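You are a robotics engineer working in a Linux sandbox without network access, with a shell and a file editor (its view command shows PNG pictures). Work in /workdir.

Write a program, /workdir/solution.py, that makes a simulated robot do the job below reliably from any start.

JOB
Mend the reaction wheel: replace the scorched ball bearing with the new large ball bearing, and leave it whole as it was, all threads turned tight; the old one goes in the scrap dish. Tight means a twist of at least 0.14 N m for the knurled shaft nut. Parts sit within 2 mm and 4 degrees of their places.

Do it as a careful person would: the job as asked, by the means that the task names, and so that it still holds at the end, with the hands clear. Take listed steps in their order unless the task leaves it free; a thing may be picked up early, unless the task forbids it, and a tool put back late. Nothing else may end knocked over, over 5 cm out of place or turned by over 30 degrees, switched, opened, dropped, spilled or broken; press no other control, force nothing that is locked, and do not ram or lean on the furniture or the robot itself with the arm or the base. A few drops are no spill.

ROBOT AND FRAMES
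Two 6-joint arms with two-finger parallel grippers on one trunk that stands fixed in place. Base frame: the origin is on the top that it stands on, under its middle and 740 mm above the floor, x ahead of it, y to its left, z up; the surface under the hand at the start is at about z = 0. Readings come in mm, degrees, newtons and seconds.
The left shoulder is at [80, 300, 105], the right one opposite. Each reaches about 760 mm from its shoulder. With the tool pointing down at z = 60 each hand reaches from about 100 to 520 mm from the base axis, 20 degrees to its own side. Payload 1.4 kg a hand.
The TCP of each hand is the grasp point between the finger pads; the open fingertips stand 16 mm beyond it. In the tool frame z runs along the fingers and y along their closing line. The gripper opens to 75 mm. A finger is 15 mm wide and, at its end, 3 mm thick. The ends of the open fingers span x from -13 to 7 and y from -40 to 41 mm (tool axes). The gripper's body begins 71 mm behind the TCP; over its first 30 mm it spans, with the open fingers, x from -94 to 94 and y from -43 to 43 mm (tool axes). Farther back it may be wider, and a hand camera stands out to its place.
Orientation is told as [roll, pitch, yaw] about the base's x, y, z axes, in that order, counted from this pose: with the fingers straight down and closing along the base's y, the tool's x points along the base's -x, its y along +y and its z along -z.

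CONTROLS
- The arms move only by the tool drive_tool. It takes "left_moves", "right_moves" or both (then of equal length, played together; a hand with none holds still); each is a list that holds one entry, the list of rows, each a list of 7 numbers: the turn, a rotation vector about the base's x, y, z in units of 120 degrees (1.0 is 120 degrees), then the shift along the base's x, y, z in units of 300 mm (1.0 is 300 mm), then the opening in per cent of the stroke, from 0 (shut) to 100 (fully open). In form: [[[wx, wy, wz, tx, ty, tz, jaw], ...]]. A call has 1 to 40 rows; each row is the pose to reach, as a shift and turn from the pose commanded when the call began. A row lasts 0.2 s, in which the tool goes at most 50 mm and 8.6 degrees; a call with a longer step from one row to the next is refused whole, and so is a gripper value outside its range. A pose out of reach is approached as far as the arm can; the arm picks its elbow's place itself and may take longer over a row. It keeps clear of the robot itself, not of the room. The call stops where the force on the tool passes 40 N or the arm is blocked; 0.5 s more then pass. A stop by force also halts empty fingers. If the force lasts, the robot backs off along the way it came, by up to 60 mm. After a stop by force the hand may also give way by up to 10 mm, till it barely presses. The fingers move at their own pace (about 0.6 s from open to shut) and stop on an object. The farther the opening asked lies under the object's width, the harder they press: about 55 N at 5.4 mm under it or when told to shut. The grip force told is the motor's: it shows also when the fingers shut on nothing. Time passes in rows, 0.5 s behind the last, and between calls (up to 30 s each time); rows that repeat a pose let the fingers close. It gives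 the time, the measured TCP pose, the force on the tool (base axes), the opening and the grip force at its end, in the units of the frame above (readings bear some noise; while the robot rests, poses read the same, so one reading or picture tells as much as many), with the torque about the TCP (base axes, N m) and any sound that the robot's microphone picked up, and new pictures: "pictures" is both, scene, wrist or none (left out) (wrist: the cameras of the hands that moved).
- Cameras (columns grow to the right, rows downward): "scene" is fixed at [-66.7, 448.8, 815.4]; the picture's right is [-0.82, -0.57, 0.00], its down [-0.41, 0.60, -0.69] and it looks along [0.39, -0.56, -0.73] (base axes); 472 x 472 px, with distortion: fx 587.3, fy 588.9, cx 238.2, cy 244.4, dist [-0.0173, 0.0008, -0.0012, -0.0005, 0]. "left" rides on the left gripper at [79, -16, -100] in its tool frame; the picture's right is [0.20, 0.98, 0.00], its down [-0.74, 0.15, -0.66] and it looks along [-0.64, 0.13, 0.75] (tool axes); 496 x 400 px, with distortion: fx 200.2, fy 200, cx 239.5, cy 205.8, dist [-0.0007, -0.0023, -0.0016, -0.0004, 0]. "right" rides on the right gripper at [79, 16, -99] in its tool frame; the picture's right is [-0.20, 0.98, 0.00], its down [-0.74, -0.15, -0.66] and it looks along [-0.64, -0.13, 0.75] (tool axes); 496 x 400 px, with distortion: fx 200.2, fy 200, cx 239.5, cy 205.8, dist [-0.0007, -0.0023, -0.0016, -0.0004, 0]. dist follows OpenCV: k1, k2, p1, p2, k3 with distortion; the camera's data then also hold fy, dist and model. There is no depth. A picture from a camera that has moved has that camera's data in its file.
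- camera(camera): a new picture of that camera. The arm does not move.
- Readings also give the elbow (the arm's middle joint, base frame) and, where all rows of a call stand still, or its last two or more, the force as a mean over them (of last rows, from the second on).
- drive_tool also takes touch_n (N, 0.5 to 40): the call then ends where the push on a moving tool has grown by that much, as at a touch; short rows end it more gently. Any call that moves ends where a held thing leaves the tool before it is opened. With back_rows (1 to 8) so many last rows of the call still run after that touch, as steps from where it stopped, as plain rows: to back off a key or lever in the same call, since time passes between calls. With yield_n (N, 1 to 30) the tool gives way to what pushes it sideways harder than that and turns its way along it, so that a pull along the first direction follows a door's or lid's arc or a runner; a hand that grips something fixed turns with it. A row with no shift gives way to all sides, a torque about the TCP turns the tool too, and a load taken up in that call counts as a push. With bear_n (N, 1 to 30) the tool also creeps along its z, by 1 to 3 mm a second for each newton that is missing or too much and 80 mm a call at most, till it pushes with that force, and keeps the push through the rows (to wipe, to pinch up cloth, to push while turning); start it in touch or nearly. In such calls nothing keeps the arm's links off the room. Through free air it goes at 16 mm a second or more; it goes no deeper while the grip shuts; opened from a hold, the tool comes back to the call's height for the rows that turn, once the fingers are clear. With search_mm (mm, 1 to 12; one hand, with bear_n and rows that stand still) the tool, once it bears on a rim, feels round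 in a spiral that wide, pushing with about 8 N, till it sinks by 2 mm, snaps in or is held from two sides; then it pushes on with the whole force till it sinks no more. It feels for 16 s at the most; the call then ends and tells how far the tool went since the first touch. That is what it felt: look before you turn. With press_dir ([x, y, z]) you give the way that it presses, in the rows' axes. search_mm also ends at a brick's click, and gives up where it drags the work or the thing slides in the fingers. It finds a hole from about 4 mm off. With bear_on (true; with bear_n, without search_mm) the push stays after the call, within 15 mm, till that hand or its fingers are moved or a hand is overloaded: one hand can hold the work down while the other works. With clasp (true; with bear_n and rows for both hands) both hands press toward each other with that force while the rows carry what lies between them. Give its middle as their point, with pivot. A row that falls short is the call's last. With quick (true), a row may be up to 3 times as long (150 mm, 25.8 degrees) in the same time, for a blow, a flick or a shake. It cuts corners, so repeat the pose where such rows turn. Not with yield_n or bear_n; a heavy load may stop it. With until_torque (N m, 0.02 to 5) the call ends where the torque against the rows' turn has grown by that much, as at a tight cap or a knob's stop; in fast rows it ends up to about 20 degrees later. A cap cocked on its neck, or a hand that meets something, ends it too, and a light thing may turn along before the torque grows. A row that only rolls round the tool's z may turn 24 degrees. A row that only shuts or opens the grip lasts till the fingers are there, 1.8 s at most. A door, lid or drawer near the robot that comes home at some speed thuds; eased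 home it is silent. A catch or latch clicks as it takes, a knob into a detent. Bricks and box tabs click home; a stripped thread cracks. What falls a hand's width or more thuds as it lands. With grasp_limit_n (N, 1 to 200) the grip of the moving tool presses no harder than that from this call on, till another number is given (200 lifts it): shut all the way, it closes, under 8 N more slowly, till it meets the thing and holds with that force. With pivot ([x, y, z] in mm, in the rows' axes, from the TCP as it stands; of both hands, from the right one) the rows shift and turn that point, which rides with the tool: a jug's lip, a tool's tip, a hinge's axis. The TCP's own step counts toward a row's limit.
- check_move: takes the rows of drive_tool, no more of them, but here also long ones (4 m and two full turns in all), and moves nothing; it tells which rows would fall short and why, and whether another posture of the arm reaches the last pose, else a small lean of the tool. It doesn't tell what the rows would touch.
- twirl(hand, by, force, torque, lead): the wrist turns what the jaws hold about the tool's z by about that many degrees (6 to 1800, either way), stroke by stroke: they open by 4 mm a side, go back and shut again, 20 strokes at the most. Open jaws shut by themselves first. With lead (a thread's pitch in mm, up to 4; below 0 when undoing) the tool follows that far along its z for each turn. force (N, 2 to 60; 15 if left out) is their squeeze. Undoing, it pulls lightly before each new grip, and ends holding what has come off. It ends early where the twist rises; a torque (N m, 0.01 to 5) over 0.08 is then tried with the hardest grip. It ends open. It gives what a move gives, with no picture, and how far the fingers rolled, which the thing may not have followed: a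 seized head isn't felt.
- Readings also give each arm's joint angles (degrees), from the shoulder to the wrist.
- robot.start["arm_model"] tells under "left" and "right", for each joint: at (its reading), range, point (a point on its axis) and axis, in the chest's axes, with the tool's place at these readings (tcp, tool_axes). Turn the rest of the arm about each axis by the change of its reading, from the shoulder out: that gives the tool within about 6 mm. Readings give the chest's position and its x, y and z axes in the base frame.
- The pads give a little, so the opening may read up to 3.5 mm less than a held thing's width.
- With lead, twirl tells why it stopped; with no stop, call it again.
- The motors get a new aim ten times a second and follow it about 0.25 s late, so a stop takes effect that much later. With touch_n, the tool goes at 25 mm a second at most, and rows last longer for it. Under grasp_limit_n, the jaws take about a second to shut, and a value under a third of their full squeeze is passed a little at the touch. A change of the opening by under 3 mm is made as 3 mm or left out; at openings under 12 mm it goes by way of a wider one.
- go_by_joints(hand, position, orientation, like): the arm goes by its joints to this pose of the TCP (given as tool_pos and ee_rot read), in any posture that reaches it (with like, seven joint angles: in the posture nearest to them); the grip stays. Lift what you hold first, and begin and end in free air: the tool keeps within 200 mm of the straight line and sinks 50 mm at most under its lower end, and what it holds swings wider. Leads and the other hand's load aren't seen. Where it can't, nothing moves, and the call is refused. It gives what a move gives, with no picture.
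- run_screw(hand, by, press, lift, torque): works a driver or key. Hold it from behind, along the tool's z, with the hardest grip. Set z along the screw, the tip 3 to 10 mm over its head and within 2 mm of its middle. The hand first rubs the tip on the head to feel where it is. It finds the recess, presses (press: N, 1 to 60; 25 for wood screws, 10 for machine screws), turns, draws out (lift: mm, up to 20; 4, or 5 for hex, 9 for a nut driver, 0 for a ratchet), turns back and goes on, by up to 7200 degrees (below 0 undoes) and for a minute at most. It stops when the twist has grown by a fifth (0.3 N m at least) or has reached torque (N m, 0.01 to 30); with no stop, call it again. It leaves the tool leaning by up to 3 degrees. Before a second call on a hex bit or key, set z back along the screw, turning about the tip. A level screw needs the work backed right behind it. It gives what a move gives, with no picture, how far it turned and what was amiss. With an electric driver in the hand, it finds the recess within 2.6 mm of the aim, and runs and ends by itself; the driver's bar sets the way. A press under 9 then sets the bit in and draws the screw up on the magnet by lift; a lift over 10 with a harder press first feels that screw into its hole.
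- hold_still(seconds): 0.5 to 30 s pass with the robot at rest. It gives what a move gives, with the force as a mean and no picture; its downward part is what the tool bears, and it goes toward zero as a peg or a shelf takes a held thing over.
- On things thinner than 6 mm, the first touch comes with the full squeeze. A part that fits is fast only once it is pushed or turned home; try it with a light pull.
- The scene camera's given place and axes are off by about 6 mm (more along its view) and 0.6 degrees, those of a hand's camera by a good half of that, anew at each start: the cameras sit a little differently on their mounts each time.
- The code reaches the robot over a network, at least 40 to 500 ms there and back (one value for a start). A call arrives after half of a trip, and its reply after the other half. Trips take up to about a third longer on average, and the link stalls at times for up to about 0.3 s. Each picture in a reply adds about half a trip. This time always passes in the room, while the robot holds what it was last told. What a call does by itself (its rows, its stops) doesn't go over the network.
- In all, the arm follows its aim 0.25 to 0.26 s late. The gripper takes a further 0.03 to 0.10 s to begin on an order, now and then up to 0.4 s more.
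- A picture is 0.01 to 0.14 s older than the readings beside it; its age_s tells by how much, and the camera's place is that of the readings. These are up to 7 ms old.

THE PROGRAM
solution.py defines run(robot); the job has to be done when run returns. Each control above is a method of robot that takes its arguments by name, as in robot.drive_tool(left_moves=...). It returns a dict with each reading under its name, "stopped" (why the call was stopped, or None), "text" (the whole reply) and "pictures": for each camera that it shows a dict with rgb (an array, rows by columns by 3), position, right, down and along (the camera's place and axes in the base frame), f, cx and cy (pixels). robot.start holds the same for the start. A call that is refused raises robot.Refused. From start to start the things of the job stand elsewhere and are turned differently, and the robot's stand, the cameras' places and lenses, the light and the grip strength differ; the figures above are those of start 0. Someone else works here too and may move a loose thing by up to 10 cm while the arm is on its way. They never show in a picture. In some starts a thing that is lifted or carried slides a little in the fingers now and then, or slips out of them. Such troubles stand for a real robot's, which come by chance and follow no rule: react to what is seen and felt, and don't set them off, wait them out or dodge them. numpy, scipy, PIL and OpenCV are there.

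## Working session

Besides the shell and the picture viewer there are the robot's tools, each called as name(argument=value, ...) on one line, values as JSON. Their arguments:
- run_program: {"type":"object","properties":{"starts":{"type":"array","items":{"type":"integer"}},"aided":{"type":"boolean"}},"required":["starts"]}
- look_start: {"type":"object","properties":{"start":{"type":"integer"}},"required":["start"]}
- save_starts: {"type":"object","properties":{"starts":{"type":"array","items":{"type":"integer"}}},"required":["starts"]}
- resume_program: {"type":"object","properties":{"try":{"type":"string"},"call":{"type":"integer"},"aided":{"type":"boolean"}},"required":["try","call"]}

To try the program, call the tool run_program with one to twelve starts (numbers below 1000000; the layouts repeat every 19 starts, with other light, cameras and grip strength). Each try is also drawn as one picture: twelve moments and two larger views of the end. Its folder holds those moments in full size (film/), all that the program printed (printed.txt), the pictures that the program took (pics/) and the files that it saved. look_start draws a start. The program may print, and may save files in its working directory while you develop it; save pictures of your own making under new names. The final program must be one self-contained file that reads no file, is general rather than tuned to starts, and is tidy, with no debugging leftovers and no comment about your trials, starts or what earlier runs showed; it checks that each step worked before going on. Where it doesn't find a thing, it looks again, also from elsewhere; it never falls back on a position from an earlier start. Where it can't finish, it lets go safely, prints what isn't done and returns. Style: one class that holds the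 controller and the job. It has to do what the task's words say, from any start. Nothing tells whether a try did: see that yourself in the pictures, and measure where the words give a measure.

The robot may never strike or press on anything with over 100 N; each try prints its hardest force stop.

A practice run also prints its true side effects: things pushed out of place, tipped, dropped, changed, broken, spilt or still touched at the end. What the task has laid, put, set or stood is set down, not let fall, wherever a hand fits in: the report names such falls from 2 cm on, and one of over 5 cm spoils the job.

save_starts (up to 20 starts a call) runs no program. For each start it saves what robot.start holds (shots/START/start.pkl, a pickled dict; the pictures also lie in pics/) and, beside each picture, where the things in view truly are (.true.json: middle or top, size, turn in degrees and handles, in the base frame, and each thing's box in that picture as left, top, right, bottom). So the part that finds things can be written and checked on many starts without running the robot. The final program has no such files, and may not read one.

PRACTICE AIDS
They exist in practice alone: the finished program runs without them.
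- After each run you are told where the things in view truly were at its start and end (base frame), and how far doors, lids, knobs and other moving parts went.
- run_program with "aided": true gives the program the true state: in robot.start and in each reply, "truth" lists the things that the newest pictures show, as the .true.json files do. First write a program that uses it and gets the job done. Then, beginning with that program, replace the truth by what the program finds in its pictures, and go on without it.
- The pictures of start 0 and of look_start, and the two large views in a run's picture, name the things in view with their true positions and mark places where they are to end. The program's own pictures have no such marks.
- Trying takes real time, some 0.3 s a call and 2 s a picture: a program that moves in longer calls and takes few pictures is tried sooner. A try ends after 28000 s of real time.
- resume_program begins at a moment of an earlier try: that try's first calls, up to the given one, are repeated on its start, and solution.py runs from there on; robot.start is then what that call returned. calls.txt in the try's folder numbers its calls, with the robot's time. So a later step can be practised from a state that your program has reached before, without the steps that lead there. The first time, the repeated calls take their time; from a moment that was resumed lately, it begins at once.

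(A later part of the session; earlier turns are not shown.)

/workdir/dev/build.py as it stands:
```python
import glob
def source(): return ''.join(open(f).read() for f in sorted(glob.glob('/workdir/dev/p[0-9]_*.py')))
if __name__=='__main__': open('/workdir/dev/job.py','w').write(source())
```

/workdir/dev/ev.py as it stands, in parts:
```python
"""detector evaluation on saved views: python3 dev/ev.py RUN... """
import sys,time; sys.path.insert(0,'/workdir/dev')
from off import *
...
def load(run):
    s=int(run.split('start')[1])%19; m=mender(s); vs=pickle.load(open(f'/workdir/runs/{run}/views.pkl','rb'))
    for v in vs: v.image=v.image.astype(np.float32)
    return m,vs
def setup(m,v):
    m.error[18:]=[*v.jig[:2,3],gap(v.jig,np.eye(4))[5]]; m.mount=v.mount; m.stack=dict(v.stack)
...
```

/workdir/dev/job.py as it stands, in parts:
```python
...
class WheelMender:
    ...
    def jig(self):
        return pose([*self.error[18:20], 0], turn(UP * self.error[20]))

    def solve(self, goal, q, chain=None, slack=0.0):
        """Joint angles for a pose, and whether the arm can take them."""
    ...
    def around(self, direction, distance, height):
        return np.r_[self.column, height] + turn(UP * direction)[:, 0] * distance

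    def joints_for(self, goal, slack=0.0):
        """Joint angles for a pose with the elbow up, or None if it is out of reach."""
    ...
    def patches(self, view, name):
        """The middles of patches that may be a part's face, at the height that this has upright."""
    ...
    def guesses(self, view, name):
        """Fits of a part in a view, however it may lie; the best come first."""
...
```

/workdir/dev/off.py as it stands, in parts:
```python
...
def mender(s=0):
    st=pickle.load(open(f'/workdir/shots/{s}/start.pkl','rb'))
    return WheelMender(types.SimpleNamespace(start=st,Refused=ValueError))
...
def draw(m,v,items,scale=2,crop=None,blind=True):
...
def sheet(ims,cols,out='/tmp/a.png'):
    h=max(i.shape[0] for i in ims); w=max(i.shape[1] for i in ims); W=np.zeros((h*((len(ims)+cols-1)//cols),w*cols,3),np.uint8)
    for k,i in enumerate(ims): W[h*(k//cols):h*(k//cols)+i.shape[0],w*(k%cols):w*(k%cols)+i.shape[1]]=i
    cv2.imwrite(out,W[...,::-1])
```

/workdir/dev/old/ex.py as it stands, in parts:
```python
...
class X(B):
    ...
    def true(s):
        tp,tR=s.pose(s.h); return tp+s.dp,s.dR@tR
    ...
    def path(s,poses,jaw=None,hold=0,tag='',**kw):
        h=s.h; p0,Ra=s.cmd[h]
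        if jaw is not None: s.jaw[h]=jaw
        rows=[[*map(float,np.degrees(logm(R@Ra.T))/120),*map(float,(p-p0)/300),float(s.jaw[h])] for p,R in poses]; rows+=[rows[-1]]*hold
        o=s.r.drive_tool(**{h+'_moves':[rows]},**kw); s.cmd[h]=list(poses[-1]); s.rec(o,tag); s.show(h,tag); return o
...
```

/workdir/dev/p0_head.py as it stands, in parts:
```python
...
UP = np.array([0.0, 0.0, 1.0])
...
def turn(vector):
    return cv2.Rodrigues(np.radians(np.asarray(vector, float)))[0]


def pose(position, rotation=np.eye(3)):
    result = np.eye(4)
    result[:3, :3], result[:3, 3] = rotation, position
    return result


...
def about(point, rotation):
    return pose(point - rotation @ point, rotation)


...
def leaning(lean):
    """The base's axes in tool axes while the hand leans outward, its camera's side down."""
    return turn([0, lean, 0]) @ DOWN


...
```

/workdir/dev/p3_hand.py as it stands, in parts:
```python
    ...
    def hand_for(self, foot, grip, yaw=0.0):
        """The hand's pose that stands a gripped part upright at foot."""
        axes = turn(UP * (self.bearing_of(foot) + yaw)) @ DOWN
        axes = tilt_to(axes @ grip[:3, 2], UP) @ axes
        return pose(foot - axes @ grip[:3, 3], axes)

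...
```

run_program(starts=[0,1,2,4,7,12], aided=true)

```text
start 0: the program ran to its end; ended at 548 s after 215 calls; force stops 0; side effects: none; picture: runs/026_start0/film.png
truly, at the start (base frame, mm): large ball bearing middle [182.0, -40.0, 5.0], turned 69.0 degrees; wheel cover middle [270.0, 80.0, 61.0], turned -90.0 degrees; scrap dish inside top [320.0, -210.0, 4.0], turned -90.0 degrees; scrap dish middle [320.0, -210.0, 11.0], turned -90.0 degrees; leaflet middle [584.0, -38.0, 133.0], turned -91.0 degrees
truly, at the end (base frame, mm): wheel cover middle [270.0, 80.0, 61.0], turned -90.0 degrees; scorched ball bearing middle [325.0, -207.0, 9.0], turned -112.0 degrees; scrap dish inside top [320.0, -210.0, 4.0], turned -90.0 degrees; metal wrist band middle [197.0, -720.0, 30.0], turned -90.0 degrees; scrap dish middle [320.0, -210.0, 11.0], turned -90.0 degrees; leaflet middle [584.0, -38.0, 133.0], turned -91.0 degrees; wrist band tester test button middle [347.0, -835.0, 83.0], slid to -0.0 (shut 0.0, open 5.0); metal wrist band middle [197.0, -862.0, 30.0], turned -60.0 degrees
truly, parts that move: wrist band tester test button slides from 0 (shut) to 5 (open) mm: -0 at the start, -0 to -0 on the way, -0 at the end
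## drop old bearing at [46 -294 43] call 88
Trying again, as the old bearing slipped out of the fingers.
## inspect old bearing 93-99 at [48 -294] est [56 -289 16] tilt 3 true [55 -287 9] tilt 0
The wheel is mended.
   TRUTH large bal [0 0] z26 tilt0 | wheel cov [0 0] z18 tilt0 | scrap dis [50 -290] z0 tilt0 | flywheel [0 0] z27 tilt0 | small bal [0 0] z54 tilt0 | knurled s [0 0] z65 tilt0 | scorched  [55 -287] z4 tilt0

start 1: the program ran to its end; ended at 743 s after 444 calls; force stops 0; side effects: none; picture: runs/026_start1/film.png
truly, at the start (base frame, mm): large ball bearing middle [108.0, -43.0, 5.0], turned 98.0 degrees; wheel cover middle [170.0, 80.0, 61.0], turned -90.0 degrees; scrap dish inside top [220.0, -210.0, 4.0], turned -90.0 degrees; scrap dish middle [220.0, -210.0, 11.0], turned -90.0 degrees; leaflet middle [474.0, -15.0, 133.0], turned -78.0 degrees
truly, at the end (base frame, mm): 
truly, parts that move: wrist band tester test button slides from 0 (shut) to 5 (open) mm: -0 at the start, -0 to -0 on the way, -0 at the end
## drop nut at [2 -0 87] call 56
Trying again, as the nut slipped out of the fingers.
## inspect nut 61-67 at [4 -0] est - true [17 0 74] tilt 78
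Trying again, as the nut was not found.
## inspect nut 124-130 at [5 -0] est - true [17 0 74] tilt 78
Trying again, as the nut was not found.
## inspect nut 187-193 at [6 -0] est - true [17 0 74] tilt 78
Trying again, as the nut was not found.
## inspect nut 250-256 at [6 -0] est - true [17 0 74] tilt 78
## inspect nut 270-276 at [158 -44] est - true [17 0 74] tilt 78
Trying again, as the nut was not found.
## inspect nut 319-325 at [7 -0] est - true [17 0 74] tilt 78
Trying again, as the nut was not found.
## inspect nut 382-388 at [7 -0] est - true [17 0 74] tilt 78
Stopped, as the nut was not found. Not done: take the nut off, take the flywheel off, scrap the old bearing, fit the new bearing, fit the flywheel, fit the small bearing, tighten the nut, fit the cove
   TRUTH large bal [-62 -123] z0 tilt0 | wheel cov [112 155] z0 tilt0 | scrap dis [50 -290] z0 tilt0 | flywheel [0 0] z27 tilt0 | small bal [0 0] z54 tilt0 | knurled s [17 0] z53 tilt78

start 2: the program ran to its end; ended at 643 s after 294 calls; force stops 0; side effects: none; picture: runs/026_start2/film.png
truly, at the start (base frame, mm): large ball bearing middle [137.0, -141.0, 5.0], turned -111.0 degrees; wheel cover middle [220.0, 30.0, 61.0], turned -90.0 degrees; scrap dish inside top [270.0, -260.0, 4.0], turned -90.0 degrees; scrap dish middle [270.0, -260.0, 11.0], turned -90.0 degrees; leaflet middle [510.0, -56.0, 133.0], turned -74.0 degrees
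truly, at the end (base frame, mm): wheel cover middle [220.0, 30.0, 61.0], turned 37.0 degrees; scorched ball bearing middle [272.0, -263.0, 9.0], turned -98.0 degrees; scrap dish inside top [270.0, -260.0, 4.0], turned -90.0 degrees; scrap dish middle [270.0, -260.0, 11.0], turned -90.0 degrees; leaflet middle [510.0, -56.0, 133.0], turned -74.0 degrees; metal wrist band middle [147.0, -770.0, 30.0], turned -90.0 degrees; wrist band tester test button middle [297.0, -885.0, 83.0], slid to -0.0 (shut 0.0, open 5.0)
truly, parts that move: wrist band tester test button slides from 0 (shut) to 5 (open) mm: -0 at the start, -0 to -0 on the way, -0 at the end
## inspect new bearing 6-12 at [-1 0] est - true [-83 -171 5] tilt 0
## inspect new bearing 14-20 at [-82 -175] est [-86 -173 6] tilt 1 true [-83 -171 5] tilt 0
## drop cover at [2 -3 67] call 27
Trying again, as the cover slipped out of the fingers.
## inspect cover 32-38 at [2 -3] est [8 -4 65] tilt 7 true [8 -4 63] tilt 8
## drop cover at [35 115 98] call 49
Trying again, as the cover slipped out of the fingers.
## inspect cover 54-60 at [34 117] est [39 165 46] tilt 1 true [39 167 43] tilt 0
## drop nut at [-2 1 89] call 98
Trying again, as the nut slipped out of the fingers.
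Trying again, as the nut slipped out of the fingers.
Trying again, as the nut slipped out of the fingers.
The wheel is mended.
   TRUTH large bal [0 0] z26 tilt0 | wheel cov [0 0] z18 tilt0 | scrap dis [50 -290] z0 tilt0 | flywheel [0 0] z27 tilt0 | small bal [0 0] z54 tilt0 | knurled s [0 0] z65 tilt0 | scorched  [52 -293] z4 tilt0

start 4: the program ran to its end; ended at 487 s after 241 calls; force stops 0; side effects: none; picture: runs/026_start4/film.png
truly, at the start (base frame, mm): large ball bearing middle [53.0, 124.0, 5.0], turned -17.0 degrees; wheel cover middle [270.0, 180.0, 61.0], turned -90.0 degrees; scrap dish inside top [320.0, -110.0, 4.0], turned -90.0 degrees; leaflet middle [539.0, 178.0, 133.0], turned -94.0 degrees; scrap dish middle [320.0, -110.0, 11.0], turned -90.0 degrees; metal wrist band middle [197.0, -620.0, 30.0], turned -90.0 degrees; wrist band tester test button middle [347.0, -735.0, 83.0], slid to -0.0 (shut 0.0, open 5.0)
truly, at the end (base frame, mm): wheel cover middle [270.0, 180.0, 61.0], turned -89.0 degrees; scorched ball bearing middle [325.0, -111.0, 9.0], turned -117.0 degrees; scrap dish inside top [320.0, -110.0, 4.0], turned -90.0 degrees; metal wrist band middle [197.0, -620.0, 30.0], turned -90.0 degrees; leaflet middle [539.0, 178.0, 133.0], turned -94.0 degrees; wrist band tester test button middle [347.0, -735.0, 83.0], slid to -0.0 (shut 0.0, open 5.0); scrap dish middle [320.0, -110.0, 11.0], turned -90.0 degrees; metal wrist band middle [197.0, -762.0, 30.0], turned -60.0 degrees
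truly, parts that move: wrist band tester test button slides from 0 (shut) to 5 (open) mm: -0 at the start, -0 to -0 on the way, -0 at the end
## drop flywheel at [-1 8 110] call 74
Trying again, as the flywheel slipped out of the fingers.
## drop flywheel at [-87 312 20] call 90
Trying again, as the flywheel slipped out of the fingers.
## inspect flywheel 95-101 at [-93 309] est [-87 320 22] tilt 1 true [-83 319 15] tilt 0
## drop old bearing at [9 -44 84] call 111
Trying again, as the old bearing slipped out of the fingers.
The wheel is mended.
   TRUTH large bal [0 0] z26 tilt0 | wheel cov [0 0] z18 tilt0 | scrap dis [50 -290] z0 tilt0 | flywheel [0 0] z27 tilt0 | small bal [0 0] z54 tilt0 | knurled s [0 0] z65 tilt0 | scorched  [55 -291] z4 tilt0

start 7: the program ran to its end; ended at 543 s after 267 calls; force stops 0; side effects: none; picture: runs/026_start7/film.png
truly, at the start (base frame, mm): large ball bearing middle [165.0, -135.0, 5.0], turned 97.0 degrees; wheel cover middle [220.0, 80.0, 61.0], turned -90.0 degrees; scrap dish inside top [270.0, -210.0, 4.0], turned -90.0 degrees; scrap dish middle [270.0, -210.0, 11.0], turned -90.0 degrees; leaflet middle [470.0, -38.0, 133.0], turned -79.0 degrees
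truly, at the end (base frame, mm): wheel cover middle [220.0, 80.0, 61.0], turned -154.0 degrees; scorched ball bearing middle [268.0, -206.0, 9.0], turned -105.0 degrees; scrap dish inside top [270.0, -210.0, 4.0], turned -90.0 degrees; leaflet middle [470.0, -38.0, 133.0], turned -79.0 degrees; metal wrist band middle [147.0, -720.0, 30.0], turned -90.0 degrees; scrap dish middle [270.0, -210.0, 11.0], turned -90.0 degrees; wrist band tester test button middle [297.0, -835.0, 83.0], slid to -0.0 (shut 0.0, open 5.0); metal wrist band middle [147.0, -862.0, 30.0], turned -60.0 degrees
truly, parts that move: wrist band tester test button slides from 0 (shut) to 5 (open) mm: -0 at the start, -0 to -0 on the way, -0 at the end
## drop cover at [3 6 96] call 15
Trying again, as the cover slipped out of the fingers.
## inspect cover 20-26 at [2 6] est [35 7 72] tilt 21 true [37 7 69] tilt 22
## drop flywheel at [-3 3 90] call 92
Trying again, as the flywheel slipped out of the fingers.
## hold new bearing yaw 60 lean 15
## hold new bearing yaw 60 lean 25
## drop new bearing at [-16 -205 92] call 138
Trying again, as the new bearing slipped out of the fingers.
## inspect new bearing 143-149 at [-15 -204] est [-28 -240 6] tilt 1 true [-29 -238 5] tilt 180
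The wheel is mended.
   TRUTH large bal [0 0] z26 tilt180 | wheel cov [0 0] z18 tilt0 | scrap dis [50 -290] z0 tilt0 | flywheel [0 0] z27 tilt0 | small bal [0 0] z54 tilt0 | knurled s [0 0] z65 tilt0 | scorched  [48 -286] z4 tilt0

start 12: the program ran to its end; ended at 446 s after 223 calls; force stops 0; side effects: rw cover is still touched; picture: runs/026_start12/film.png
truly, at the start (base frame, mm): large ball bearing middle [78.0, -52.0, 5.0], turned -161.0 degrees; wheel cover middle [220.0, 130.0, 61.0], turned -90.0 degrees; scrap dish inside top [270.0, -160.0, 4.0], turned -90.0 degrees; scrap dish middle [270.0, -160.0, 11.0], turned -90.0 degrees; leaflet middle [489.0, 147.0, 133.0], turned -82.0 degrees
truly, at the end (base frame, mm): flywheel middle [220.0, 130.0, 41.0], turned 158.0 degrees; small ball bearing middle [220.0, 130.0, 59.0], turned 159.0 degrees; knurled shaft nut middle [220.0, 130.0, 72.0], turned -154.0 degrees; wheel cover middle [192.0, 313.0, 61.0], turned -41.0 degrees; metal wrist band middle [147.0, -670.0, 30.0], turned -90.0 degrees; leaflet middle [489.0, 147.0, 133.0], turned -82.0 degrees; wrist band tester test button middle [297.0, -785.0, 83.0], slid to -0.0 (shut 0.0, open 5.0); metal wrist band middle [147.0, -812.0, 30.0], turned -60.0 degrees
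truly, parts that move: wrist band tester test button slides from 0 (shut) to 5 (open) mm: -0 at the start, -0 to -0 on the way, -0 at the end
## drop flywheel at [1 42 111] call 72
Trying again, as the flywheel slipped out of the fingers.
## inspect flywheel 77-83 at [-1 43] est [7 16 71] tilt 57 true [6 13 67] tilt 57
## hold flywheel yaw 113 lean -35
Trying again, as a place is out of reach.
Trying again, as a place is out of reach.
Trying again, as a place is out of reach.
Trying again, as a place is out of reach.
Trying again, as a place is out of reach.
Trying again, as a place is out of reach.
Stopped, as a place is out of reach. Not done: fit the cover.
The hand is not clear, as a place is out of reach.
   TRUTH large bal [0 0] z26 tilt0 | wheel cov [-28 183] z17 tilt1 | scrap dis [48 -291] z0 tilt0 | flywheel [0 0] z27 tilt0 | small bal [0 0] z54 tilt0 | knurled s [0 0] z65 tilt0 | scorched  [49 -290] z4 tilt0
```

```bash
cd /workdir/runs; grep -v '^     \(reg\|fit\|nut h\)' 026_start12/log.txt | sed -n '/== fit the cover/,$p' | cut -c1-250 | head -24;  grep '^==' 026_start12/log.txt | head -3 | cut -c1-30,150-330; echo; grep -v '^     \(reg\|fit\)' 026_start2/log.txt | sed -n '/## drop nut/,/take the flywheel/p' | cut -c1-200 | head -70
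```

```text
== fit the cover: checkpoint 215 t=432 bias [-0.22 -0.32 0.22 0.03 -0.07 -0.23] lag [0.30 0.43 0.64 0.27 0.31 0.53] err [0.0 0.3 -0.3 1.2 1.5 -0.0] jig [217.7 131.1 0.1] {'dish': '[49 -294]', 'cover': '[57 169]', 'old bearing': '[49 -292]'}
   TRUTH large bal [0 0] z26 tilt0 | wheel cov [-29 183] z0 tilt0 | scrap dis [48 -291] z0 tilt0 | flywheel [0 0] z27 tilt0 | small bal [0 0] z54 tilt0 | knurled s [0 0] z65 tilt0 | scorched  [49 -290] z4 tilt0
   hold cover yaw 0 lean -0
 217 t436 go [55.6 169.2 126.0] miss [1.1 -1.2 -0.5 -0.4 0.2 0.3] F [-2.0 -0.8 -1.4] Tz 0.01 w 49.9 
   hold cover yaw -75 lean -0
 219 t440 go [-30.1 183.0 127.9] miss [2.5 0.8 0.3 0.3 0.1 0.0] F [0.8 -0.2 -0.3] Tz 0.04 w 49.9 
 220 t442 go [-30.8 185.4 91.0] miss [1.5 -1.4 0.2 0.0 -0.1 0.2] F [1.0 0.3 0.4] Tz 0.04 w 49.9 
 221 t443 go [-30.2 185.8 89.5] miss [0.5 -0.8 0.8 0.1 -0.4 -0.2] F [0.7 0.4 0.4] Tz -0.05 w 49.9 
 222 jaw 0 -> 28.9 54.1 moved [0.3 -0.4 -0.5 -0.0 -0.0 0.1]
 223 t446 go [-30.2 186.4 106.2] miss [-0.7 0.2 0.2 -0.0 0.4 0.1] F [0.2 0.1 -3.0] Tz 0.00 w 28.9 
Trying again, as a place is out of reach.
== recover: checkpoint 223 t=446 bias [0.08 -0.01 -0.16 -0.18 -0.05 0.20] lag [0.35 0.35 0.53 0.30 0.30 0.46] err [0.0 0.3 -0.2 1.1 1.4 0.0] jig [217.3 131.2 0.2] {'dish': '[49 -294]', 'old bearing': '[48 -293]'}
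   TRUTH large bal [0 0] z26 tilt0 | wheel cov [-28 183] z17 tilt1 | scrap dis [48 -291] z0 tilt0 | flywheel [0 0] z27 tilt0 | small bal [0 0] z54 tilt0 | knurled s [0 0] z65 tilt0 | scorched  [49 -290] z4 tilt0
Trying again, as a place is out of reach.
== recover: checkpoint 223 t=446 bias [0.08 -0.01 -0.16 -0.18 -0.05 0.20] lag [0.35 0.35 0.53 0.30 0.30 0.46] err [0.0 0.3 -0.2 1.1 1.4 0.0] jig [217.3 131.2 0.2] {'dish': '[49 -294]', 'old bearing': '[48 -293]'}
   TRUTH large bal [0 0] z26 tilt0 | wheel cov [-28 183] z17 tilt1 | scrap dis [48 -291] z0 tilt0 | flywheel [0 0] z27 tilt0 | small bal [0 0] z54 tilt0 | knurled s [0 0] z65 tilt0 | scorched  [49 -290] z4 tilt0
Trying again, as a place is out of reach.
== recover: checkpoint 223 t=446 bias [0.08 -0.01 -0.16 -0.18 -0.05 0.20] lag [0.35 0.35 0.53 0.30 0.30 0.46] err [0.0 0.3 -0.2 1.1 1.4 0.0] jig [217.3 131.2 0.2] {'dish': '[49 -294]', 'old bearing': '[48 -293]'}
   TRUTH large bal [0 0] z26 tilt0 | wheel cov [-28 183] z17 tilt1 | scrap dis [48 -291] z0 tilt0 | flywheel [0 0] z27 tilt0 | small bal [0 0] z54 tilt0 | knurled s [0 0] z65 tilt0 | scorched  [49 -290] z4 tilt0
Trying again, as a place is out of reach.
== recover: checkpoint 223 t=446 bias [0.08 -0.01 -0.16 -0.18 -0.05 0.20] lag [0.35 0.35 0.53 0.30 0.30 0.46] err [0.0 0.3 -0.2 1.1 1.4 0.0] jig [217.3 131.2 0.2] {'dish': '[49 -294]', 'old bearing': '[48 -293]'}
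   TRUTH large bal [0 0] z26 tilt0 | wheel cov [-28 183] z17 tilt1 | scrap dis [48 -291] z0 tilt0 | flywheel [0 0] z27 tilt0 | small bal [0 0] z54 tilt0 | knurled s [0 0] z65 tilt0 | scorched  [49 -290] z4 tilt0
Trying again, as a place is out of reach.
== recover: checkpoint 223 t=446 bias [0.08 -0.01 -0.16 -0.18 -0.05 0.20] lag [0.35 0.35 0.53 0.30 0.30 0.46] err [0.0 0.3 -0.2 1.1 1.4 0.0] jig [217.3 131.2 0.2] {'dish': '[49 -294]', 'old bearing': '[48 -293]'}
== find the things: checkpoint0.0 0.0] {}
== take the cover off: checkpog [218.8 133.9 1.2] {'dish': '[51 -292]', 'new bearing': '[-142 -182]'}
== take the nut off: checkpoinjig [218.1 132.4 0.8] {'dish': '[54 -290]', 'new bearing': '[-140 -182]', 'cover': '[58 167]'}

## drop nut at [-2 1 89] call 98
Trying again, as the nut slipped out of the fingers.
== recover: checkpoint 100 t=244 bias [0.16 -0.19 -0.07 0.18 -0.01 -0.03] lag [0.29 0.56 0.56 0.34 0.43 0.59] err [-0.3 0.7 -0.9 -2.2 -1.1 1.7] jig [233.0 25.7 -0.0] {'dish': '[47 -291]', 'new bearing
   TRUTH large bal [-83 -171] z0 tilt0 | wheel cov [39 167] z0 tilt0 | scrap dis [50 -290] z0 tilt0 | flywheel [0 0] z27 tilt0 | small bal [0 0] z54 tilt1 | knurled s [0 0] z72 tilt0
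 101 jaw 42 -> 41.9 0.0 moved [-0.0 0.0 -0.0 -0.1 -0.1 -0.0]
 102 t246 go [-1.3 0.4 140.0] miss [0.5 -0.3 1.0 -0.1 -0.1 0.0] F [-1.3 2.7 -1.3] Tz -0.08 w 41.9 
 103 t251 go [-1.5 2.3 155.5] miss [0.7 -1.1 -0.7 -0.0 -0.2 -0.0] F [1.6 -1.2 1.6] Tz 0.00 w 41.9 
     nut height 7.26 guess 2.00
     nut height 7.27 guess 6.00
     shaft height nut 7.26
== recovered: checkpoint 103 t=251 bias [0.20 -0.14 -0.07 0.05 -0.01 -0.01] lag [0.31 0.53 0.56 0.41 0.43 0.58] err [-0.3 0.7 -0.9 -2.2 -1.1 1.8] jig [232.9 25.7 -0.0] {'dish': '[47 -291]', 'new beari
   TRUTH large bal [-83 -171] z0 tilt0 | wheel cov [39 167] z0 tilt0 | scrap dis [50 -290] z0 tilt0 | flywheel [0 0] z27 tilt0 | small bal [0 0] z54 tilt1 | knurled s [0 0] z72 tilt0
 104 t253 go [-0.5 0.8 112.3] miss [0.9 0.6 -0.8 0.2 0.0 0.1] F [-0.7 1.7 -0.6] Tz 0.00 w 45.0 
 105 t256 go [1.0 0.2 91.3] miss [-0.2 -0.6 0.4 0.1 -0.1 0.1] F [-0.3 -1.1 -0.1] Tz 0.01 w 45.0 {'jaw': 44}
     nut height 7.27 guess 7.26
 106 t257 go [1.0 0.2 91.3] miss [1.4 -1.5 -0.3 -0.4 -0.2 -0.0] F [-0.6 -0.1 0.4] Tz -0.06 w 45.0 
     nut height 7.7 guess 7.27
 107 t258 go [1.0 0.2 91.7] miss [0.9 -0.0 0.2 -0.1 -0.1 -0.0] F [-0.5 0.9 1.0] Tz 0.03 w 45.0 
     nut height 7.69 guess 7.70
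 108 jaw 0 -> 26.7 56.8 moved [0.0 0.4 -0.0 0.1 0.0 -0.1]
   !! 109 stopped in row 10 (left hand): the held thing left the tool; the commanded pose is now the measured one ['stopped in row 10 (left hand): the held thing left the tool; the commanded pose is n
Trying again, as the nut slipped out of the fingers.
== recover: checkpoint 110 t=264 bias [0.08 0.01 -0.17 -0.15 0.06 -0.03] lag [0.30 0.55 0.50 0.28 0.47 0.52] err [-0.3 0.7 -0.9 -2.2 -1.0 1.8] jig [233.0 25.6 -0.0] {'dish': '[47 -291]', 'new bearing'
   TRUTH large bal [-83 -171] z0 tilt0 | wheel cov [39 167] z0 tilt0 | scrap dis [50 -290] z0 tilt0 | flywheel [0 0] z27 tilt0 | small bal [0 0] z54 tilt1 | knurled s [0 0] z72 tilt0
 111 jaw 42 -> 42.5 0.1 moved [-0.6 0.8 0.2 0.2 0.1 0.0]
 112 t267 go [14.3 -14.6 140.0] miss [1.6 -2.1 0.8 -0.5 -0.3 0.1] F [-0.5 0.4 -0.8] Tz 0.05 w 42.5 
 113 t270 go [-1.5 2.3 155.5] miss [2.9 -1.4 0.5 -0.6 -0.4 0.2] F [1.6 -0.4 0.4] Tz 0.03 w 42.5 
     nut height 7.12 guess 2.00
     nut height 7.12 guess 6.00
     shaft height nut 7.12
== recovered: checkpoint 113 t=270 bias [-0.06 0.00 -0.21 -0.40 0.05 -0.07] lag [0.23 0.56 0.48 0.42 0.47 0.54] err [-0.2 0.7 -0.9 -2.2 -1.0 1.8] jig [232.9 25.6 -0.0] {'dish': '[47 -291]', 'new beari
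   TRUTH large bal [-83 -171] z0 tilt0 | wheel cov [39 167] z0 tilt0 | scrap dis [50 -290] z0 tilt0 | flywheel [0 0] z27 tilt0 | small bal [0 0] z54 tilt1 | knurled s [0 0] z72 tilt0
 114 t271 go [-0.5 0.8 112.1] miss [2.1 -3.0 -0.9 -0.6 0.2 0.2] F [-1.5 1.8 -1.1] Tz 0.00 w 42.5 
 115 t272 go [-0.5 0.8 112.1] miss [0.6 0.4 0.3 -0.2 0.3 0.4] F [-3.4 2.6 -1.6] Tz 0.05 w 42.5 
 116 t275 go [1.0 0.2 91.1] miss [-0.7 0.2 -0.3 1.0 0.4 -0.3] F [0.7 -2.1 0.9] Tz 0.03 w 42.5 {'jaw': 44}
     nut height 7.37 guess 7.12
 117 jaw 0 -> 26.7 57.3 moved [-0.1 0.3 -0.1 -0.1 -0.0 -0.0]
   !! 118 stopped in row 13 (left hand): the held thing left the tool; the commanded pose is now the measured one ['stopped in row 13 (left hand): the held thing left the tool; the commanded pose is n
Trying again, as the nut slipped out of the fingers.
== recover: checkpoint 119 t=282 bias [-0.27 0.47 -0.72 -0.28 -0.33 -0.17] lag [0.34 0.52 0.46 0.17 0.44 0.60] err [-0.2 0.7 -0.8 -2.3 -1.0 1.8] jig [233.1 25.6 -0.0] {'dish': '[47 -291]', 'new bearin
   TRUTH large bal [-83 -171] z0 tilt0 | wheel cov [39 167] z0 tilt0 | scrap dis [50 -290] z0 tilt0 | flywheel [0 0] z27 tilt0 | small bal [0 0] z54 tilt1 | knurled s [0 0] z72 tilt0
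 120 jaw 42 -> 41.9 0.0 moved [-0.8 0.5 0.1 0.0 0.5 0.1]
 121 t285 go [18.9 2.4 140.0] miss [-0.2 1.4 0.7 0.1 -0.3 0.1] F [-1.7 2.4 -1.8] Tz 0.02 w 41.9 
 122 t290 go [-1.5 2.3 155.5] miss [0.4 3.8 -0.0 -0.6 -0.6 -0.0] F [0.8 -0.8 0.4] Tz -0.01 w 41.9 
     nut height 7.09 guess 2.00
     nut height 7.1 guess 6.00
     shaft height nut 7.09
== recovered: checkpoint 122 t=290 bias [-0.42 0.20 -0.45 -0.55 -0.29 -0.34] lag [0.26 0.67 0.61 0.32 0.41 0.69] err [-0.2 0.7 -0.8 -2.3 -1.0 1.8] jig [233.0 25.6 -0.1] {'dish': '[47 -291]', 'new bear
   TRUTH large bal [-83 -171] z0 tilt0 | wheel cov [39 167] z0 tilt0 | scrap dis [50 -290] z0 tilt0 | flywheel [0 0] z27 tilt0 | small bal [0 0] z54 tilt1 | knurled s [0 0] z72 tilt0
 123 t292 go [-0.5 0.8 112.1] miss [-1.0 2.9 -0.2 -0.3 -0.1 0.2] F [1.5 -0.9 2.4] Tz 0.04 w 45.0 
 124 t293 go [-0.5 0.8 112.1] miss [-0.9 0.7 2.4 -0.5 -0.3 -0.2] F [-0.3 0.6 -0.4] Tz -0.04 w 45.0 
 125 t296 go [1.0 0.2 91.1] miss [0.0 -0.4 -1.3 1.2 0.9 -0.3] F [0.7 -1.6 0.9] Tz 0.01 w 45.0 {'jaw': 44}
     nut height 7.21 guess 7.09
 126 t297 go [1.0 0.2 91.2] miss [0.6 2.1 -2.0 1.0 0.9 0.2] F [-1.3 2.0 -0.5] Tz 0.02 w 45.0 
     nut height 7.77 guess 7.21
 127 t298 go [1.0 0.2 91.8] miss [-0.6 3.1 -1.5 1.1 0.7 0.5] F [-1.1 1.4 -1.5] Tz 0.03 w 45.0 
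     nut height 7.85 guess 7.77
 128 t299 go [1.0 0.2 91.8] miss [-1.8 2.5 0.2 0.6 0.1 -0.6] F [0.2 -1.0 0.2] Tz -0.02 w 45.0 
     nut height 7.62 guess 7.85
 129 jaw 0 -> 26.4 56.9 moved [-1.0 2.9 -0.0 0.6 0.3 0.2]
 130 t305 go [-0.8 -1.8 92.5] miss [3.1 1.0 -1.2 1.2 -1.3 0.4] F [0.8 1.2 1.9] Tz -0.03 w 26.4 
 131 t306 go [-0.8 -1.8 94.5] miss [0.1 6.4 -10.4 2.3 -0.9 0.4] F [-0.4 0.6 -2.1] Tz -0.01 w 26.4 {'push': 6}
 132 t307 go [-0.8 -1.8 106.1] miss [0.7 2.4 -4.3 1.0 -1.0 0.3] F [-0.8 1.7 -2.4] Tz -0.02 w 26.4 
 133 t310 go [-1.5 1.3 106.1] miss [0.1 0.6 0.0 -0.9 -0.9 0.3] F [-0.6 0.8 0.1] Tz 0.06 w 26.4 
 135 t313 go [-128.6 51.1 35.1] miss [1.4 -0.1 1.5 -1.1 -0.4 -0.1] F [0.5 -1.5 0.8] Tz -0.02 w 26.4 
 136 t314 go [-128.2 51.7 19.1] miss [1.8 -0.3 -1.5 -1.1 -0.8 -0.0] F [0.6 -1.2 8.7] Tz -0.01 w 26.4 {'push': -1.5}
 137 jaw 40 -> 40.3 0.0 moved [-0.1 0.2 -1.9 -0.2 -0.0 0.0]
 138 t317 go [-130.1 52.2 46.2] miss [-0.8 3.9 -3.6 -0.2 -0.0 0.0] F [-0.6 0.2 -1.2] Tz 0.01 w 40.3 
== take the flywheel off: checkpoint 138 t=317 bias [-0.88 0.09 -0.36 -0.12 -0.58 -0.91] lag [0.43 0.61 1.07 0.60 0.49 0.62] err [-0.1 0.6 -0.7 -2.3 -1.0 1.8] jig [232.5 25.5 -0.1] {'dish': '[48 -291]
```

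```bash
cd /workdir/dev; cat > /tmp/c3.py <<'EOF'
import sys; sys.path.insert(0,'/workdir/dev')
from ev import *
m,vs=load('026_start1')
ims=[]
for v in vs:
    if 58<=v.n<=80:
        setup(m,v); t=m.jig[:3,3]+[10,0,70]
        print(v.n,v.true['knurled shaft nut'],[(g.count,g.pose[:3,3]-m.jig[:3,3]) for g in m.guesses(v,'nut')[:3]], [p-m.jig[:3,3] for p in m.patches(v,'nut')][:5])
        ims.append(draw(m,v,[],3,(t,150),blind=False))
sheet(ims[:8],4)
EOF
python3 /tmp/c3.py | cut -c1-420
```

```text
61 {'name': 'knurled shaft nut', 'centre': [187.0, 80.0, 74.0], 'size': [28.0, 28.0, 14.0], 'yaw': -107.0, 'tilt': 78, 'foot_top_z': [53.0, 94.0]} [] [array([  90.07, -241.57,   14.  ]), array([167.81, -43.23,  14.  ]), array([ -61.06, -119.58,   14.  ]), array([ 22.59, -29.44,  14.  ]), array([-226.55, -198.32,   14.  ])]
63 {'name': 'knurled shaft nut', 'centre': [187.0, 80.0, 74.0], 'size': [28.0, 28.0, 14.0], 'yaw': -107.0, 'tilt': 78, 'foot_top_z': [53.0, 94.0]} [] [array([ -55.76, -116.33,   14.  ]), array([ -65.34, -107.02,   14.  ]), array([-13.64, -86.34,  14.  ]), array([ 71.47, -63.67,  14.  ]), array([-10.12,  -1.04,  14.  ])]
65 {'name': 'knurled shaft nut', 'centre': [187.0, 80.0, 74.0], 'size': [28.0, 28.0, 14.0], 'yaw': -107.0, 'tilt': 78, 'foot_top_z': [53.0, 94.0]} [] [array([292.92,  15.86,  14.  ]), array([164.06, -42.14,  14.  ]), array([157.46,  57.81,  14.  ]), array([ -61.68, -115.45,   14.  ]), array([ -9.2 , -27.31,  14.  ])]
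67 {'name': 'knurled shaft nut', 'centre': [187.0, 80.0, 74.0], 'size': [28.0, 28.0, 14.0], 'yaw': -107.0, 'tilt': 78, 'foot_top_z': [53.0, 94.0]} [(28, array([ 58.34, -30.17,  46.83])), (24, array([ 61.92, -29.83,  45.39]))] [array([161.68, -43.49,  14.  ]), array([10.94, 18.24, 14.  ]), array([  34.02, -216.18,   14.  ]), array([-15.01,  15.19,  14.  ]), array([-11.77, -74.15,  14.  ])]
69 {'name': 'knurled shaft nut', 'centre': [187.0, 80.0, 74.0], 'size': [28.0, 28.0, 14.0], 'yaw': -107.0, 'tilt': 78, 'foot_top_z': [53.0, 94.0]} [] [array([167.14, -43.44,  14.  ]), array([243.25,  34.88,  14.  ]), array([-285.55, -248.09,   14.  ]), array([ -62.15, -119.31,   14.  ]), array([-211.63, -152.27,   14.  ])]
71 {'name': 'knurled shaft nut', 'centre': [187.0, 80.0, 74.0], 'size': [28.0, 28.0, 14.0], 'yaw': -107.0, 'tilt': 78, 'foot_top_z': [53.0, 94.0]} [] [array([ 281.33, -111.27,   14.  ]), array([287.99,  15.35,  14.  ]), array([166.75, -43.99,  14.  ]), array([ -61.33, -119.5 ,   14.  ]), array([182.62, 172.4 ,  14.  ])]
73 {'name': 'knurled shaft nut', 'centre': [187.0, 80.0, 74.0], 'size': [28.0, 28.0, 14.0], 'yaw': -107.0, 'tilt': 78, 'foot_top_z': [53.0, 94.0]} [] [array([ 154.55, -219.09,   14.  ]), array([-236.02, -224.9 ,   14.  ]), array([29.03, -8.81, 14.  ]), array([-74.39, -17.15,  14.  ]), array([201.54, 156.41,  14.  ])]
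75 {'name': 'knurled shaft nut', 'centre': [187.0, 80.0, 74.0], 'size': [28.0, 28.0, 14.0], 'yaw': -107.0, 'tilt': 78, 'foot_top_z': [53.0, 94.0]} [] [array([ 269.71, -126.52,   14.  ]), array([166.33, -43.8 ,  14.  ]), array([ -61.44, -118.95,   14.  ]), array([190.67, 152.64,  14.  ]), array([-20.29, -47.38,  14.  ])]
77 {'name': 'knurled shaft nut', 'centre': [187.0, 80.0, 74.0], 'size': [28.0, 28.0, 14.0], 'yaw': -107.0, 'tilt': 78, 'foot_top_z': [53.0, 94.0]} [] [array([354.62, -21.57,  14.  ]), array([350.62,   0.44,  14.  ]), array([290.75,  -4.01,  14.  ]), array([164.6 , -41.43,  14.  ]), array([-12.27, -28.08,  14.  ])]
79 {'name': 'knurled shaft nut', 'centre': [187.0, 80.0, 74.0], 'size': [28.0, 28.0, 14.0], 'yaw': -107.0, 'tilt': 78, 'foot_top_z': [53.0, 94.0]} [] [array([275.66,   6.15,  14.  ]), array([166.39, -43.98,  14.  ]), array([  7.24, -32.94,  14.  ]), array([ -60.55, -118.32,   14.  ]), array([-16.7, -26.4,  14. ])]
```

View /tmp/a.png

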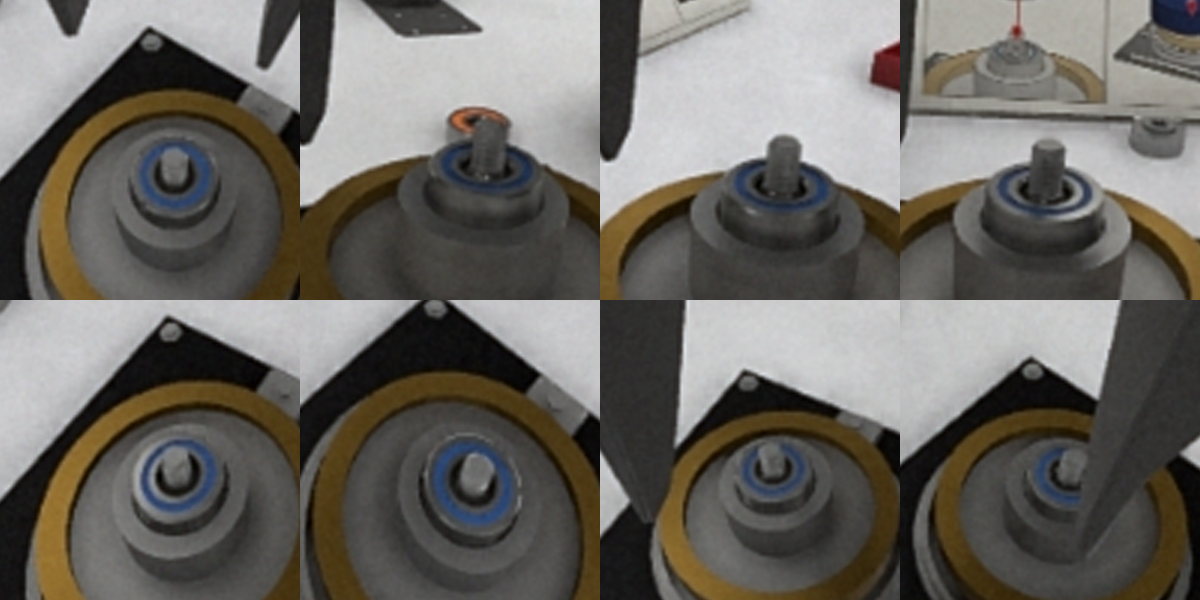

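```bash
cd /workdir/dev; cat > /tmp/c4.py <<'EOF'
import sys; sys.path.insert(0,'/workdir/dev')
from off import *
m=mender(12)
for yaw in (0,-75):
  print('yaw',yaw)
  for d in (90,110,131,150,180,220):
    row=[]
    for z in (20,60,90,130,160,180,200):
        p=m.around(5,d,z); g=m.hand_for(p,pose([0,0,0],leaning(0)),yaw); axis=-turn(UP*5)[:,1]
        ok=[t for t in range(-40,66,2) if m.joints_for(about(p,turn(axis*t))@g) is not None]
        row.append('%4d..%3d'%(min(ok),max(ok)) if ok else '    none ')
    print(d,*row)
p=m.around(5,131,175); g=m.hand_for(p,pose([0,0,0],leaning(0)),-75)
print(m.solve(g,np.array([0,20,95,65,90,-75.])))
EOF
python3 /tmp/c4.py
```

```text
yaw 0
90  -40.. 36  -40.. 40  -32.. 44    0.. 52   16.. 56   24.. 60   32.. 64
110  -40.. 40  -40.. 44  -32.. 48   -6.. 54   10.. 60   18.. 64   24.. 64
131  -40.. 44  -40.. 48  -30.. 52  -10.. 58    4.. 62   12.. 64   20.. 64
150  -40.. 48  -40.. 52  -28.. 56  -10.. 62    2.. 64   10.. 64   16.. 64
180  -40.. 52  -36.. 60  -26.. 62  -12.. 64    0.. 64    6.. 64   12.. 64
220  -40.. 54  -30.. 64  -22.. 64  -10.. 64   -2.. 64    4.. 64   10.. 64
yaw -75
90  -40.. 64  -40.. 36  -20.. 32   12.. 24     none      none      none 
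110  -40.. 64  -40.. 48  -22.. 44    2.. 38   16.. 34     none      none 
131  -40.. 54  -38.. 64  -24.. 56   -4.. 52   10.. 50   18.. 48   24.. 46
150  -40.. 46  -36.. 64  -24.. 64   -6.. 64    6.. 64   12.. 64   18.. 62
180  -40.. 44  -34.. 60  -22.. 64   -8.. 64    2.. 64    8.. 64   14.. 64
220  -38.. 46  -30.. 58  -20.. 64  -10.. 64   -2.. 64    4.. 64   10.. 64
(array([ 11.6 , -25.4 , 112.65,  92.74,  90.  , -58.4 ]), False)
```

```bash
cd /workdir/runs; cat > /tmp/c5.py <<'EOF'
import glob,re,numpy as np
for f in sorted(glob.glob('/workdir/runs/0*/log.txt')+glob.glob('/workdir/runs/01[789]*/printed.txt')):
    L=open(f).read().split('\n'); last={}; step=''
    for i,l in enumerate(L):
        if l.startswith('=='): prev,step=step,l.split(':')[0][3:]
        if 'TRUTH' in l:
            for n,x,y,z in re.findall(r'(\w[\w ]{8}) \[(-?\d+) (-?\d+)\] z(-?\d+)',l):
                p=np.array([int(x),int(y)]); z=int(z)
                if n in last and z==0 and last[n][1]==0 and np.linalg.norm(p-last[n][0])>1.5 and 'exerc' not in prev and 'recov' not in prev+step: print(f.split('/')[-2],n,last[n][0],'->',p,round(np.linalg.norm(p-last[n][0])),'during',prev)
                last[n]=(p,z)
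EOF
python3 /tmp/c5.py; ls -d 0*| wc -l
```

```text
026_start12 wheel cov [ 59 167] -> [-29 183] 89 during scrap the old bearing
026_start12 scrap dis [  50 -290] -> [  48 -291] 2 during scrap the old bearing
57
```

```bash
cd /workdir/runs; grep -v '^     \(reg\|fit\|nut h\)' 026_start12/log.txt | sed -n '/## inspect flywheel/,/== fit the new/p' | cut -c1-200; cat > /tmp/c2.py <<'EOF'
import sys; sys.path.insert(0,'/workdir/dev')
from ev import *
m,vs=load('026_start12')
last={}
for v in vs:
  for n in ('wheel cover','scrap dish','large ball bearing'):
    t=v.true.get(n); k=t and (t['centre'],t['yaw'])
    if k!=last.get(n) and v.n<130: print(v.n,n,k); last[n]=k
EOF
python3 /tmp/c2.py
```

```text
## inspect flywheel 77-83 at [-1 43] est [7 16 71] tilt 57 true [6 13 67] tilt 57
## hold flywheel yaw 113 lean -35
 85 t185 go [8.6 20.8 129.9] miss [0.9 -0.3 -0.5 -0.2 0.0 0.0] F [0.0 0.2 0.6] Tz -0.05 w 62.6 
 86 t187 go [8.6 21.1 83.4] miss [0.6 -0.1 -1.1 0.0 0.4 0.0] F [0.2 -0.3 0.0] Tz 0.01 w 62.6 
 87 t187 go [7.4 21.6 82.5] miss [0.1 0.4 1.9 -0.0 -0.4 -0.1] F [0.5 0.0 0.2] Tz 0.00 w 62.6 
 88 t188 go [7.3 21.7 82.7] miss [-0.7 1.0 -2.6 0.3 0.6 0.1] F [1.0 1.5 0.5] Tz 0.00 w 62.6 
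 89 t189 go [7.3 21.8 82.5] miss [0.2 0.6 1.2 0.1 -0.5 0.1] F [0.3 -0.3 1.7] Tz -0.03 w 62.6 
 90 jaw 0 -> 41.8 54.4 moved [-0.4 0.2 -0.1 0.0 0.1 0.0]
 91 t192 go [7.2 21.4 100.0] miss [-1.0 -1.2 1.2 0.0 0.2 -0.5] F [-0.8 -0.4 -5.5] Tz 0.06 w 41.8 
 93 t198 go [-6.4 328.6 44.4] miss [0.3 -2.5 -1.0 -0.3 -0.1 -0.1] F [1.1 -0.5 -2.7] Tz -0.01 w 41.8 
 94 t200 go [-6.4 329.0 27.9] miss [3.6 2.6 -1.9 0.2 -0.7 -0.2] F [-0.7 -2.1 7.3] Tz 0.02 w 41.8 {'push': -4.7}
 95 jaw 55 -> 54.7 0.1 moved [-0.3 0.2 0.3 0.1 -0.1 0.1]
 96 t203 go [-10.3 326.7 69.1] miss [0.6 1.4 1.1 0.1 0.1 -0.1] F [0.3 -0.2 -0.7] Tz -0.01 w 54.7 
== scrap the old bearing: checkpoint 96 t=203 bias [-0.07 -0.13 -0.03 0.02 -0.16 -0.08] lag [0.33 0.37 0.59 0.36 0.44 0.46] err [0.1 0.2 -0.2 1.1 1.4 0.0] jig [217.5 131.0 0.1] {'dish': '[58 -288]', '
   TRUTH large bal [-142 -182] z0 tilt0 | wheel cov [59 167] z0 tilt0 | scrap dis [50 -290] z0 tilt0 | flywheel [-4 329] z0 tilt0 | small bal [-4 329] z27 tilt0 | knurled s [-25 -120] z0 tilt0
 97 t209 go [-0.7 0.7 101.0] miss [1.4 1.5 -0.7 0.2 0.1 -0.2] F [0.7 0.3 0.8] Tz 0.02 w 47.8 
 98 t211 go [-0.7 0.7 43.0] miss [0.2 0.5 -0.2 0.1 0.2 0.0] F [-1.0 -0.9 1.2] Tz 0.00 w 47.8 
 99 jaw 0 -> 30.7 54.0 moved [-0.5 0.0 -1.1 0.1 0.5 -0.4]
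 100 t214 go [-0.4 0.3 56.0] miss [0.3 -0.8 12.6 -0.1 -0.2 0.3] F [-1.6 1.7 -13.2] Tz -0.01 w 30.7 {'push': 0.0}
 101 t215 go [-0.4 0.3 47.4] miss [0.3 -0.8 4.0 -0.1 -0.2 0.3] F [-2.4 3.0 -13.6] Tz -0.05 w 30.7 {'push': 6.7}
 102 t216 go [-0.4 0.3 47.4] miss [0.5 -0.7 0.7 -0.1 -0.3 0.0] F [1.9 0.0 -12.8] Tz -0.08 w 30.7 {'push': 13.4}
 103 t217 go [-0.4 0.3 50.7] miss [0.4 -0.6 -5.8 -0.1 -0.3 0.0] F [-0.7 -0.3 -15.1] Tz -0.02 w 30.7 {'push': 20.1}
 104 t218 go [-0.4 0.3 68.5] miss [1.2 -1.4 -12.7 0.7 0.5 0.0] F [1.7 -1.3 -3.2] Tz -0.02 w 30.7 {'push': 20.1}
 105 t220 go [-0.4 0.3 99.0] miss [-0.0 -0.2 0.2 0.1 0.1 -0.1] F [-0.2 1.0 -1.0] Tz -0.03 w 30.7 
 106 t224 go [55.8 -283.8 67.4] miss [-0.7 -0.8 0.2 0.1 -0.1 0.3] F [-1.3 4.9 -2.1] Tz -0.01 w 30.7 
     dish (77, np.float64(0.91), '[49.0 -293.8 2.7]', 90)
 107 t226 go [47.5 -290.1 27.4] miss [0.4 -0.7 -3.3 0.2 0.1 -0.1] F [0.6 -2.1 0.8] Tz -0.02 w 30.7 
 108 t227 go [47.5 -290.1 25.4] miss [0.3 -1.3 -1.6 -0.1 0.0 -0.1] F [1.4 -1.4 2.7] Tz 0.01 w 30.7 
 109 jaw 40 -> 39.7 0.1 moved [0.6 0.0 -0.1 0.1 -0.2 -0.0]
 110 t230 go [46.7 -287.7 72.3] miss [1.6 -2.7 4.0 -0.5 -0.3 -0.0] F [-0.5 3.2 -2.1] Tz 0.03 w 39.7 
== fit the new bearing: checkpoint 110 t=230 bias [-0.20 0.74 -0.61 0.59 -0.10 -0.25] lag [0.31 0.55 0.57 0.34 0.40 0.49] err [0.1 0.2 -0.2 1.1 1.5 0.0] jig [217.5 131.0 0.2] {'dish': '[49 -294]', 'ne
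6 wheel cover ([220.0, 130.0, 61.0], -90.0)
6 scrap dish ([270.0, -160.0, 11.0], -90.0)
6 large ball bearing ([78.0, -52.0, 5.0], -161.0)
14 wheel cover ([278.0, 298.0, 61.0], -43.0)
18 wheel cover ([279.0, 297.0, 43.0], -43.0)
97 wheel cover ([191.0, 313.0, 43.0], -41.0)
110 scrap dish ([268.0, -161.0, 11.0], -90.0)
116 large ball bearing ([78.0, -53.0, 19.0], -161.0)
117 large ball bearing ([221.0, 132.0, 81.0], -120.0)
118 large ball bearing ([220.0, 129.0, 83.0], -120.0)
119 large ball bearing ([219.0, 130.0, 72.0], -120.0)
120 large ball bearing ([221.0, 129.0, 73.0], -121.0)
121 large ball bearing ([220.0, 130.0, 72.0], -120.0)
```

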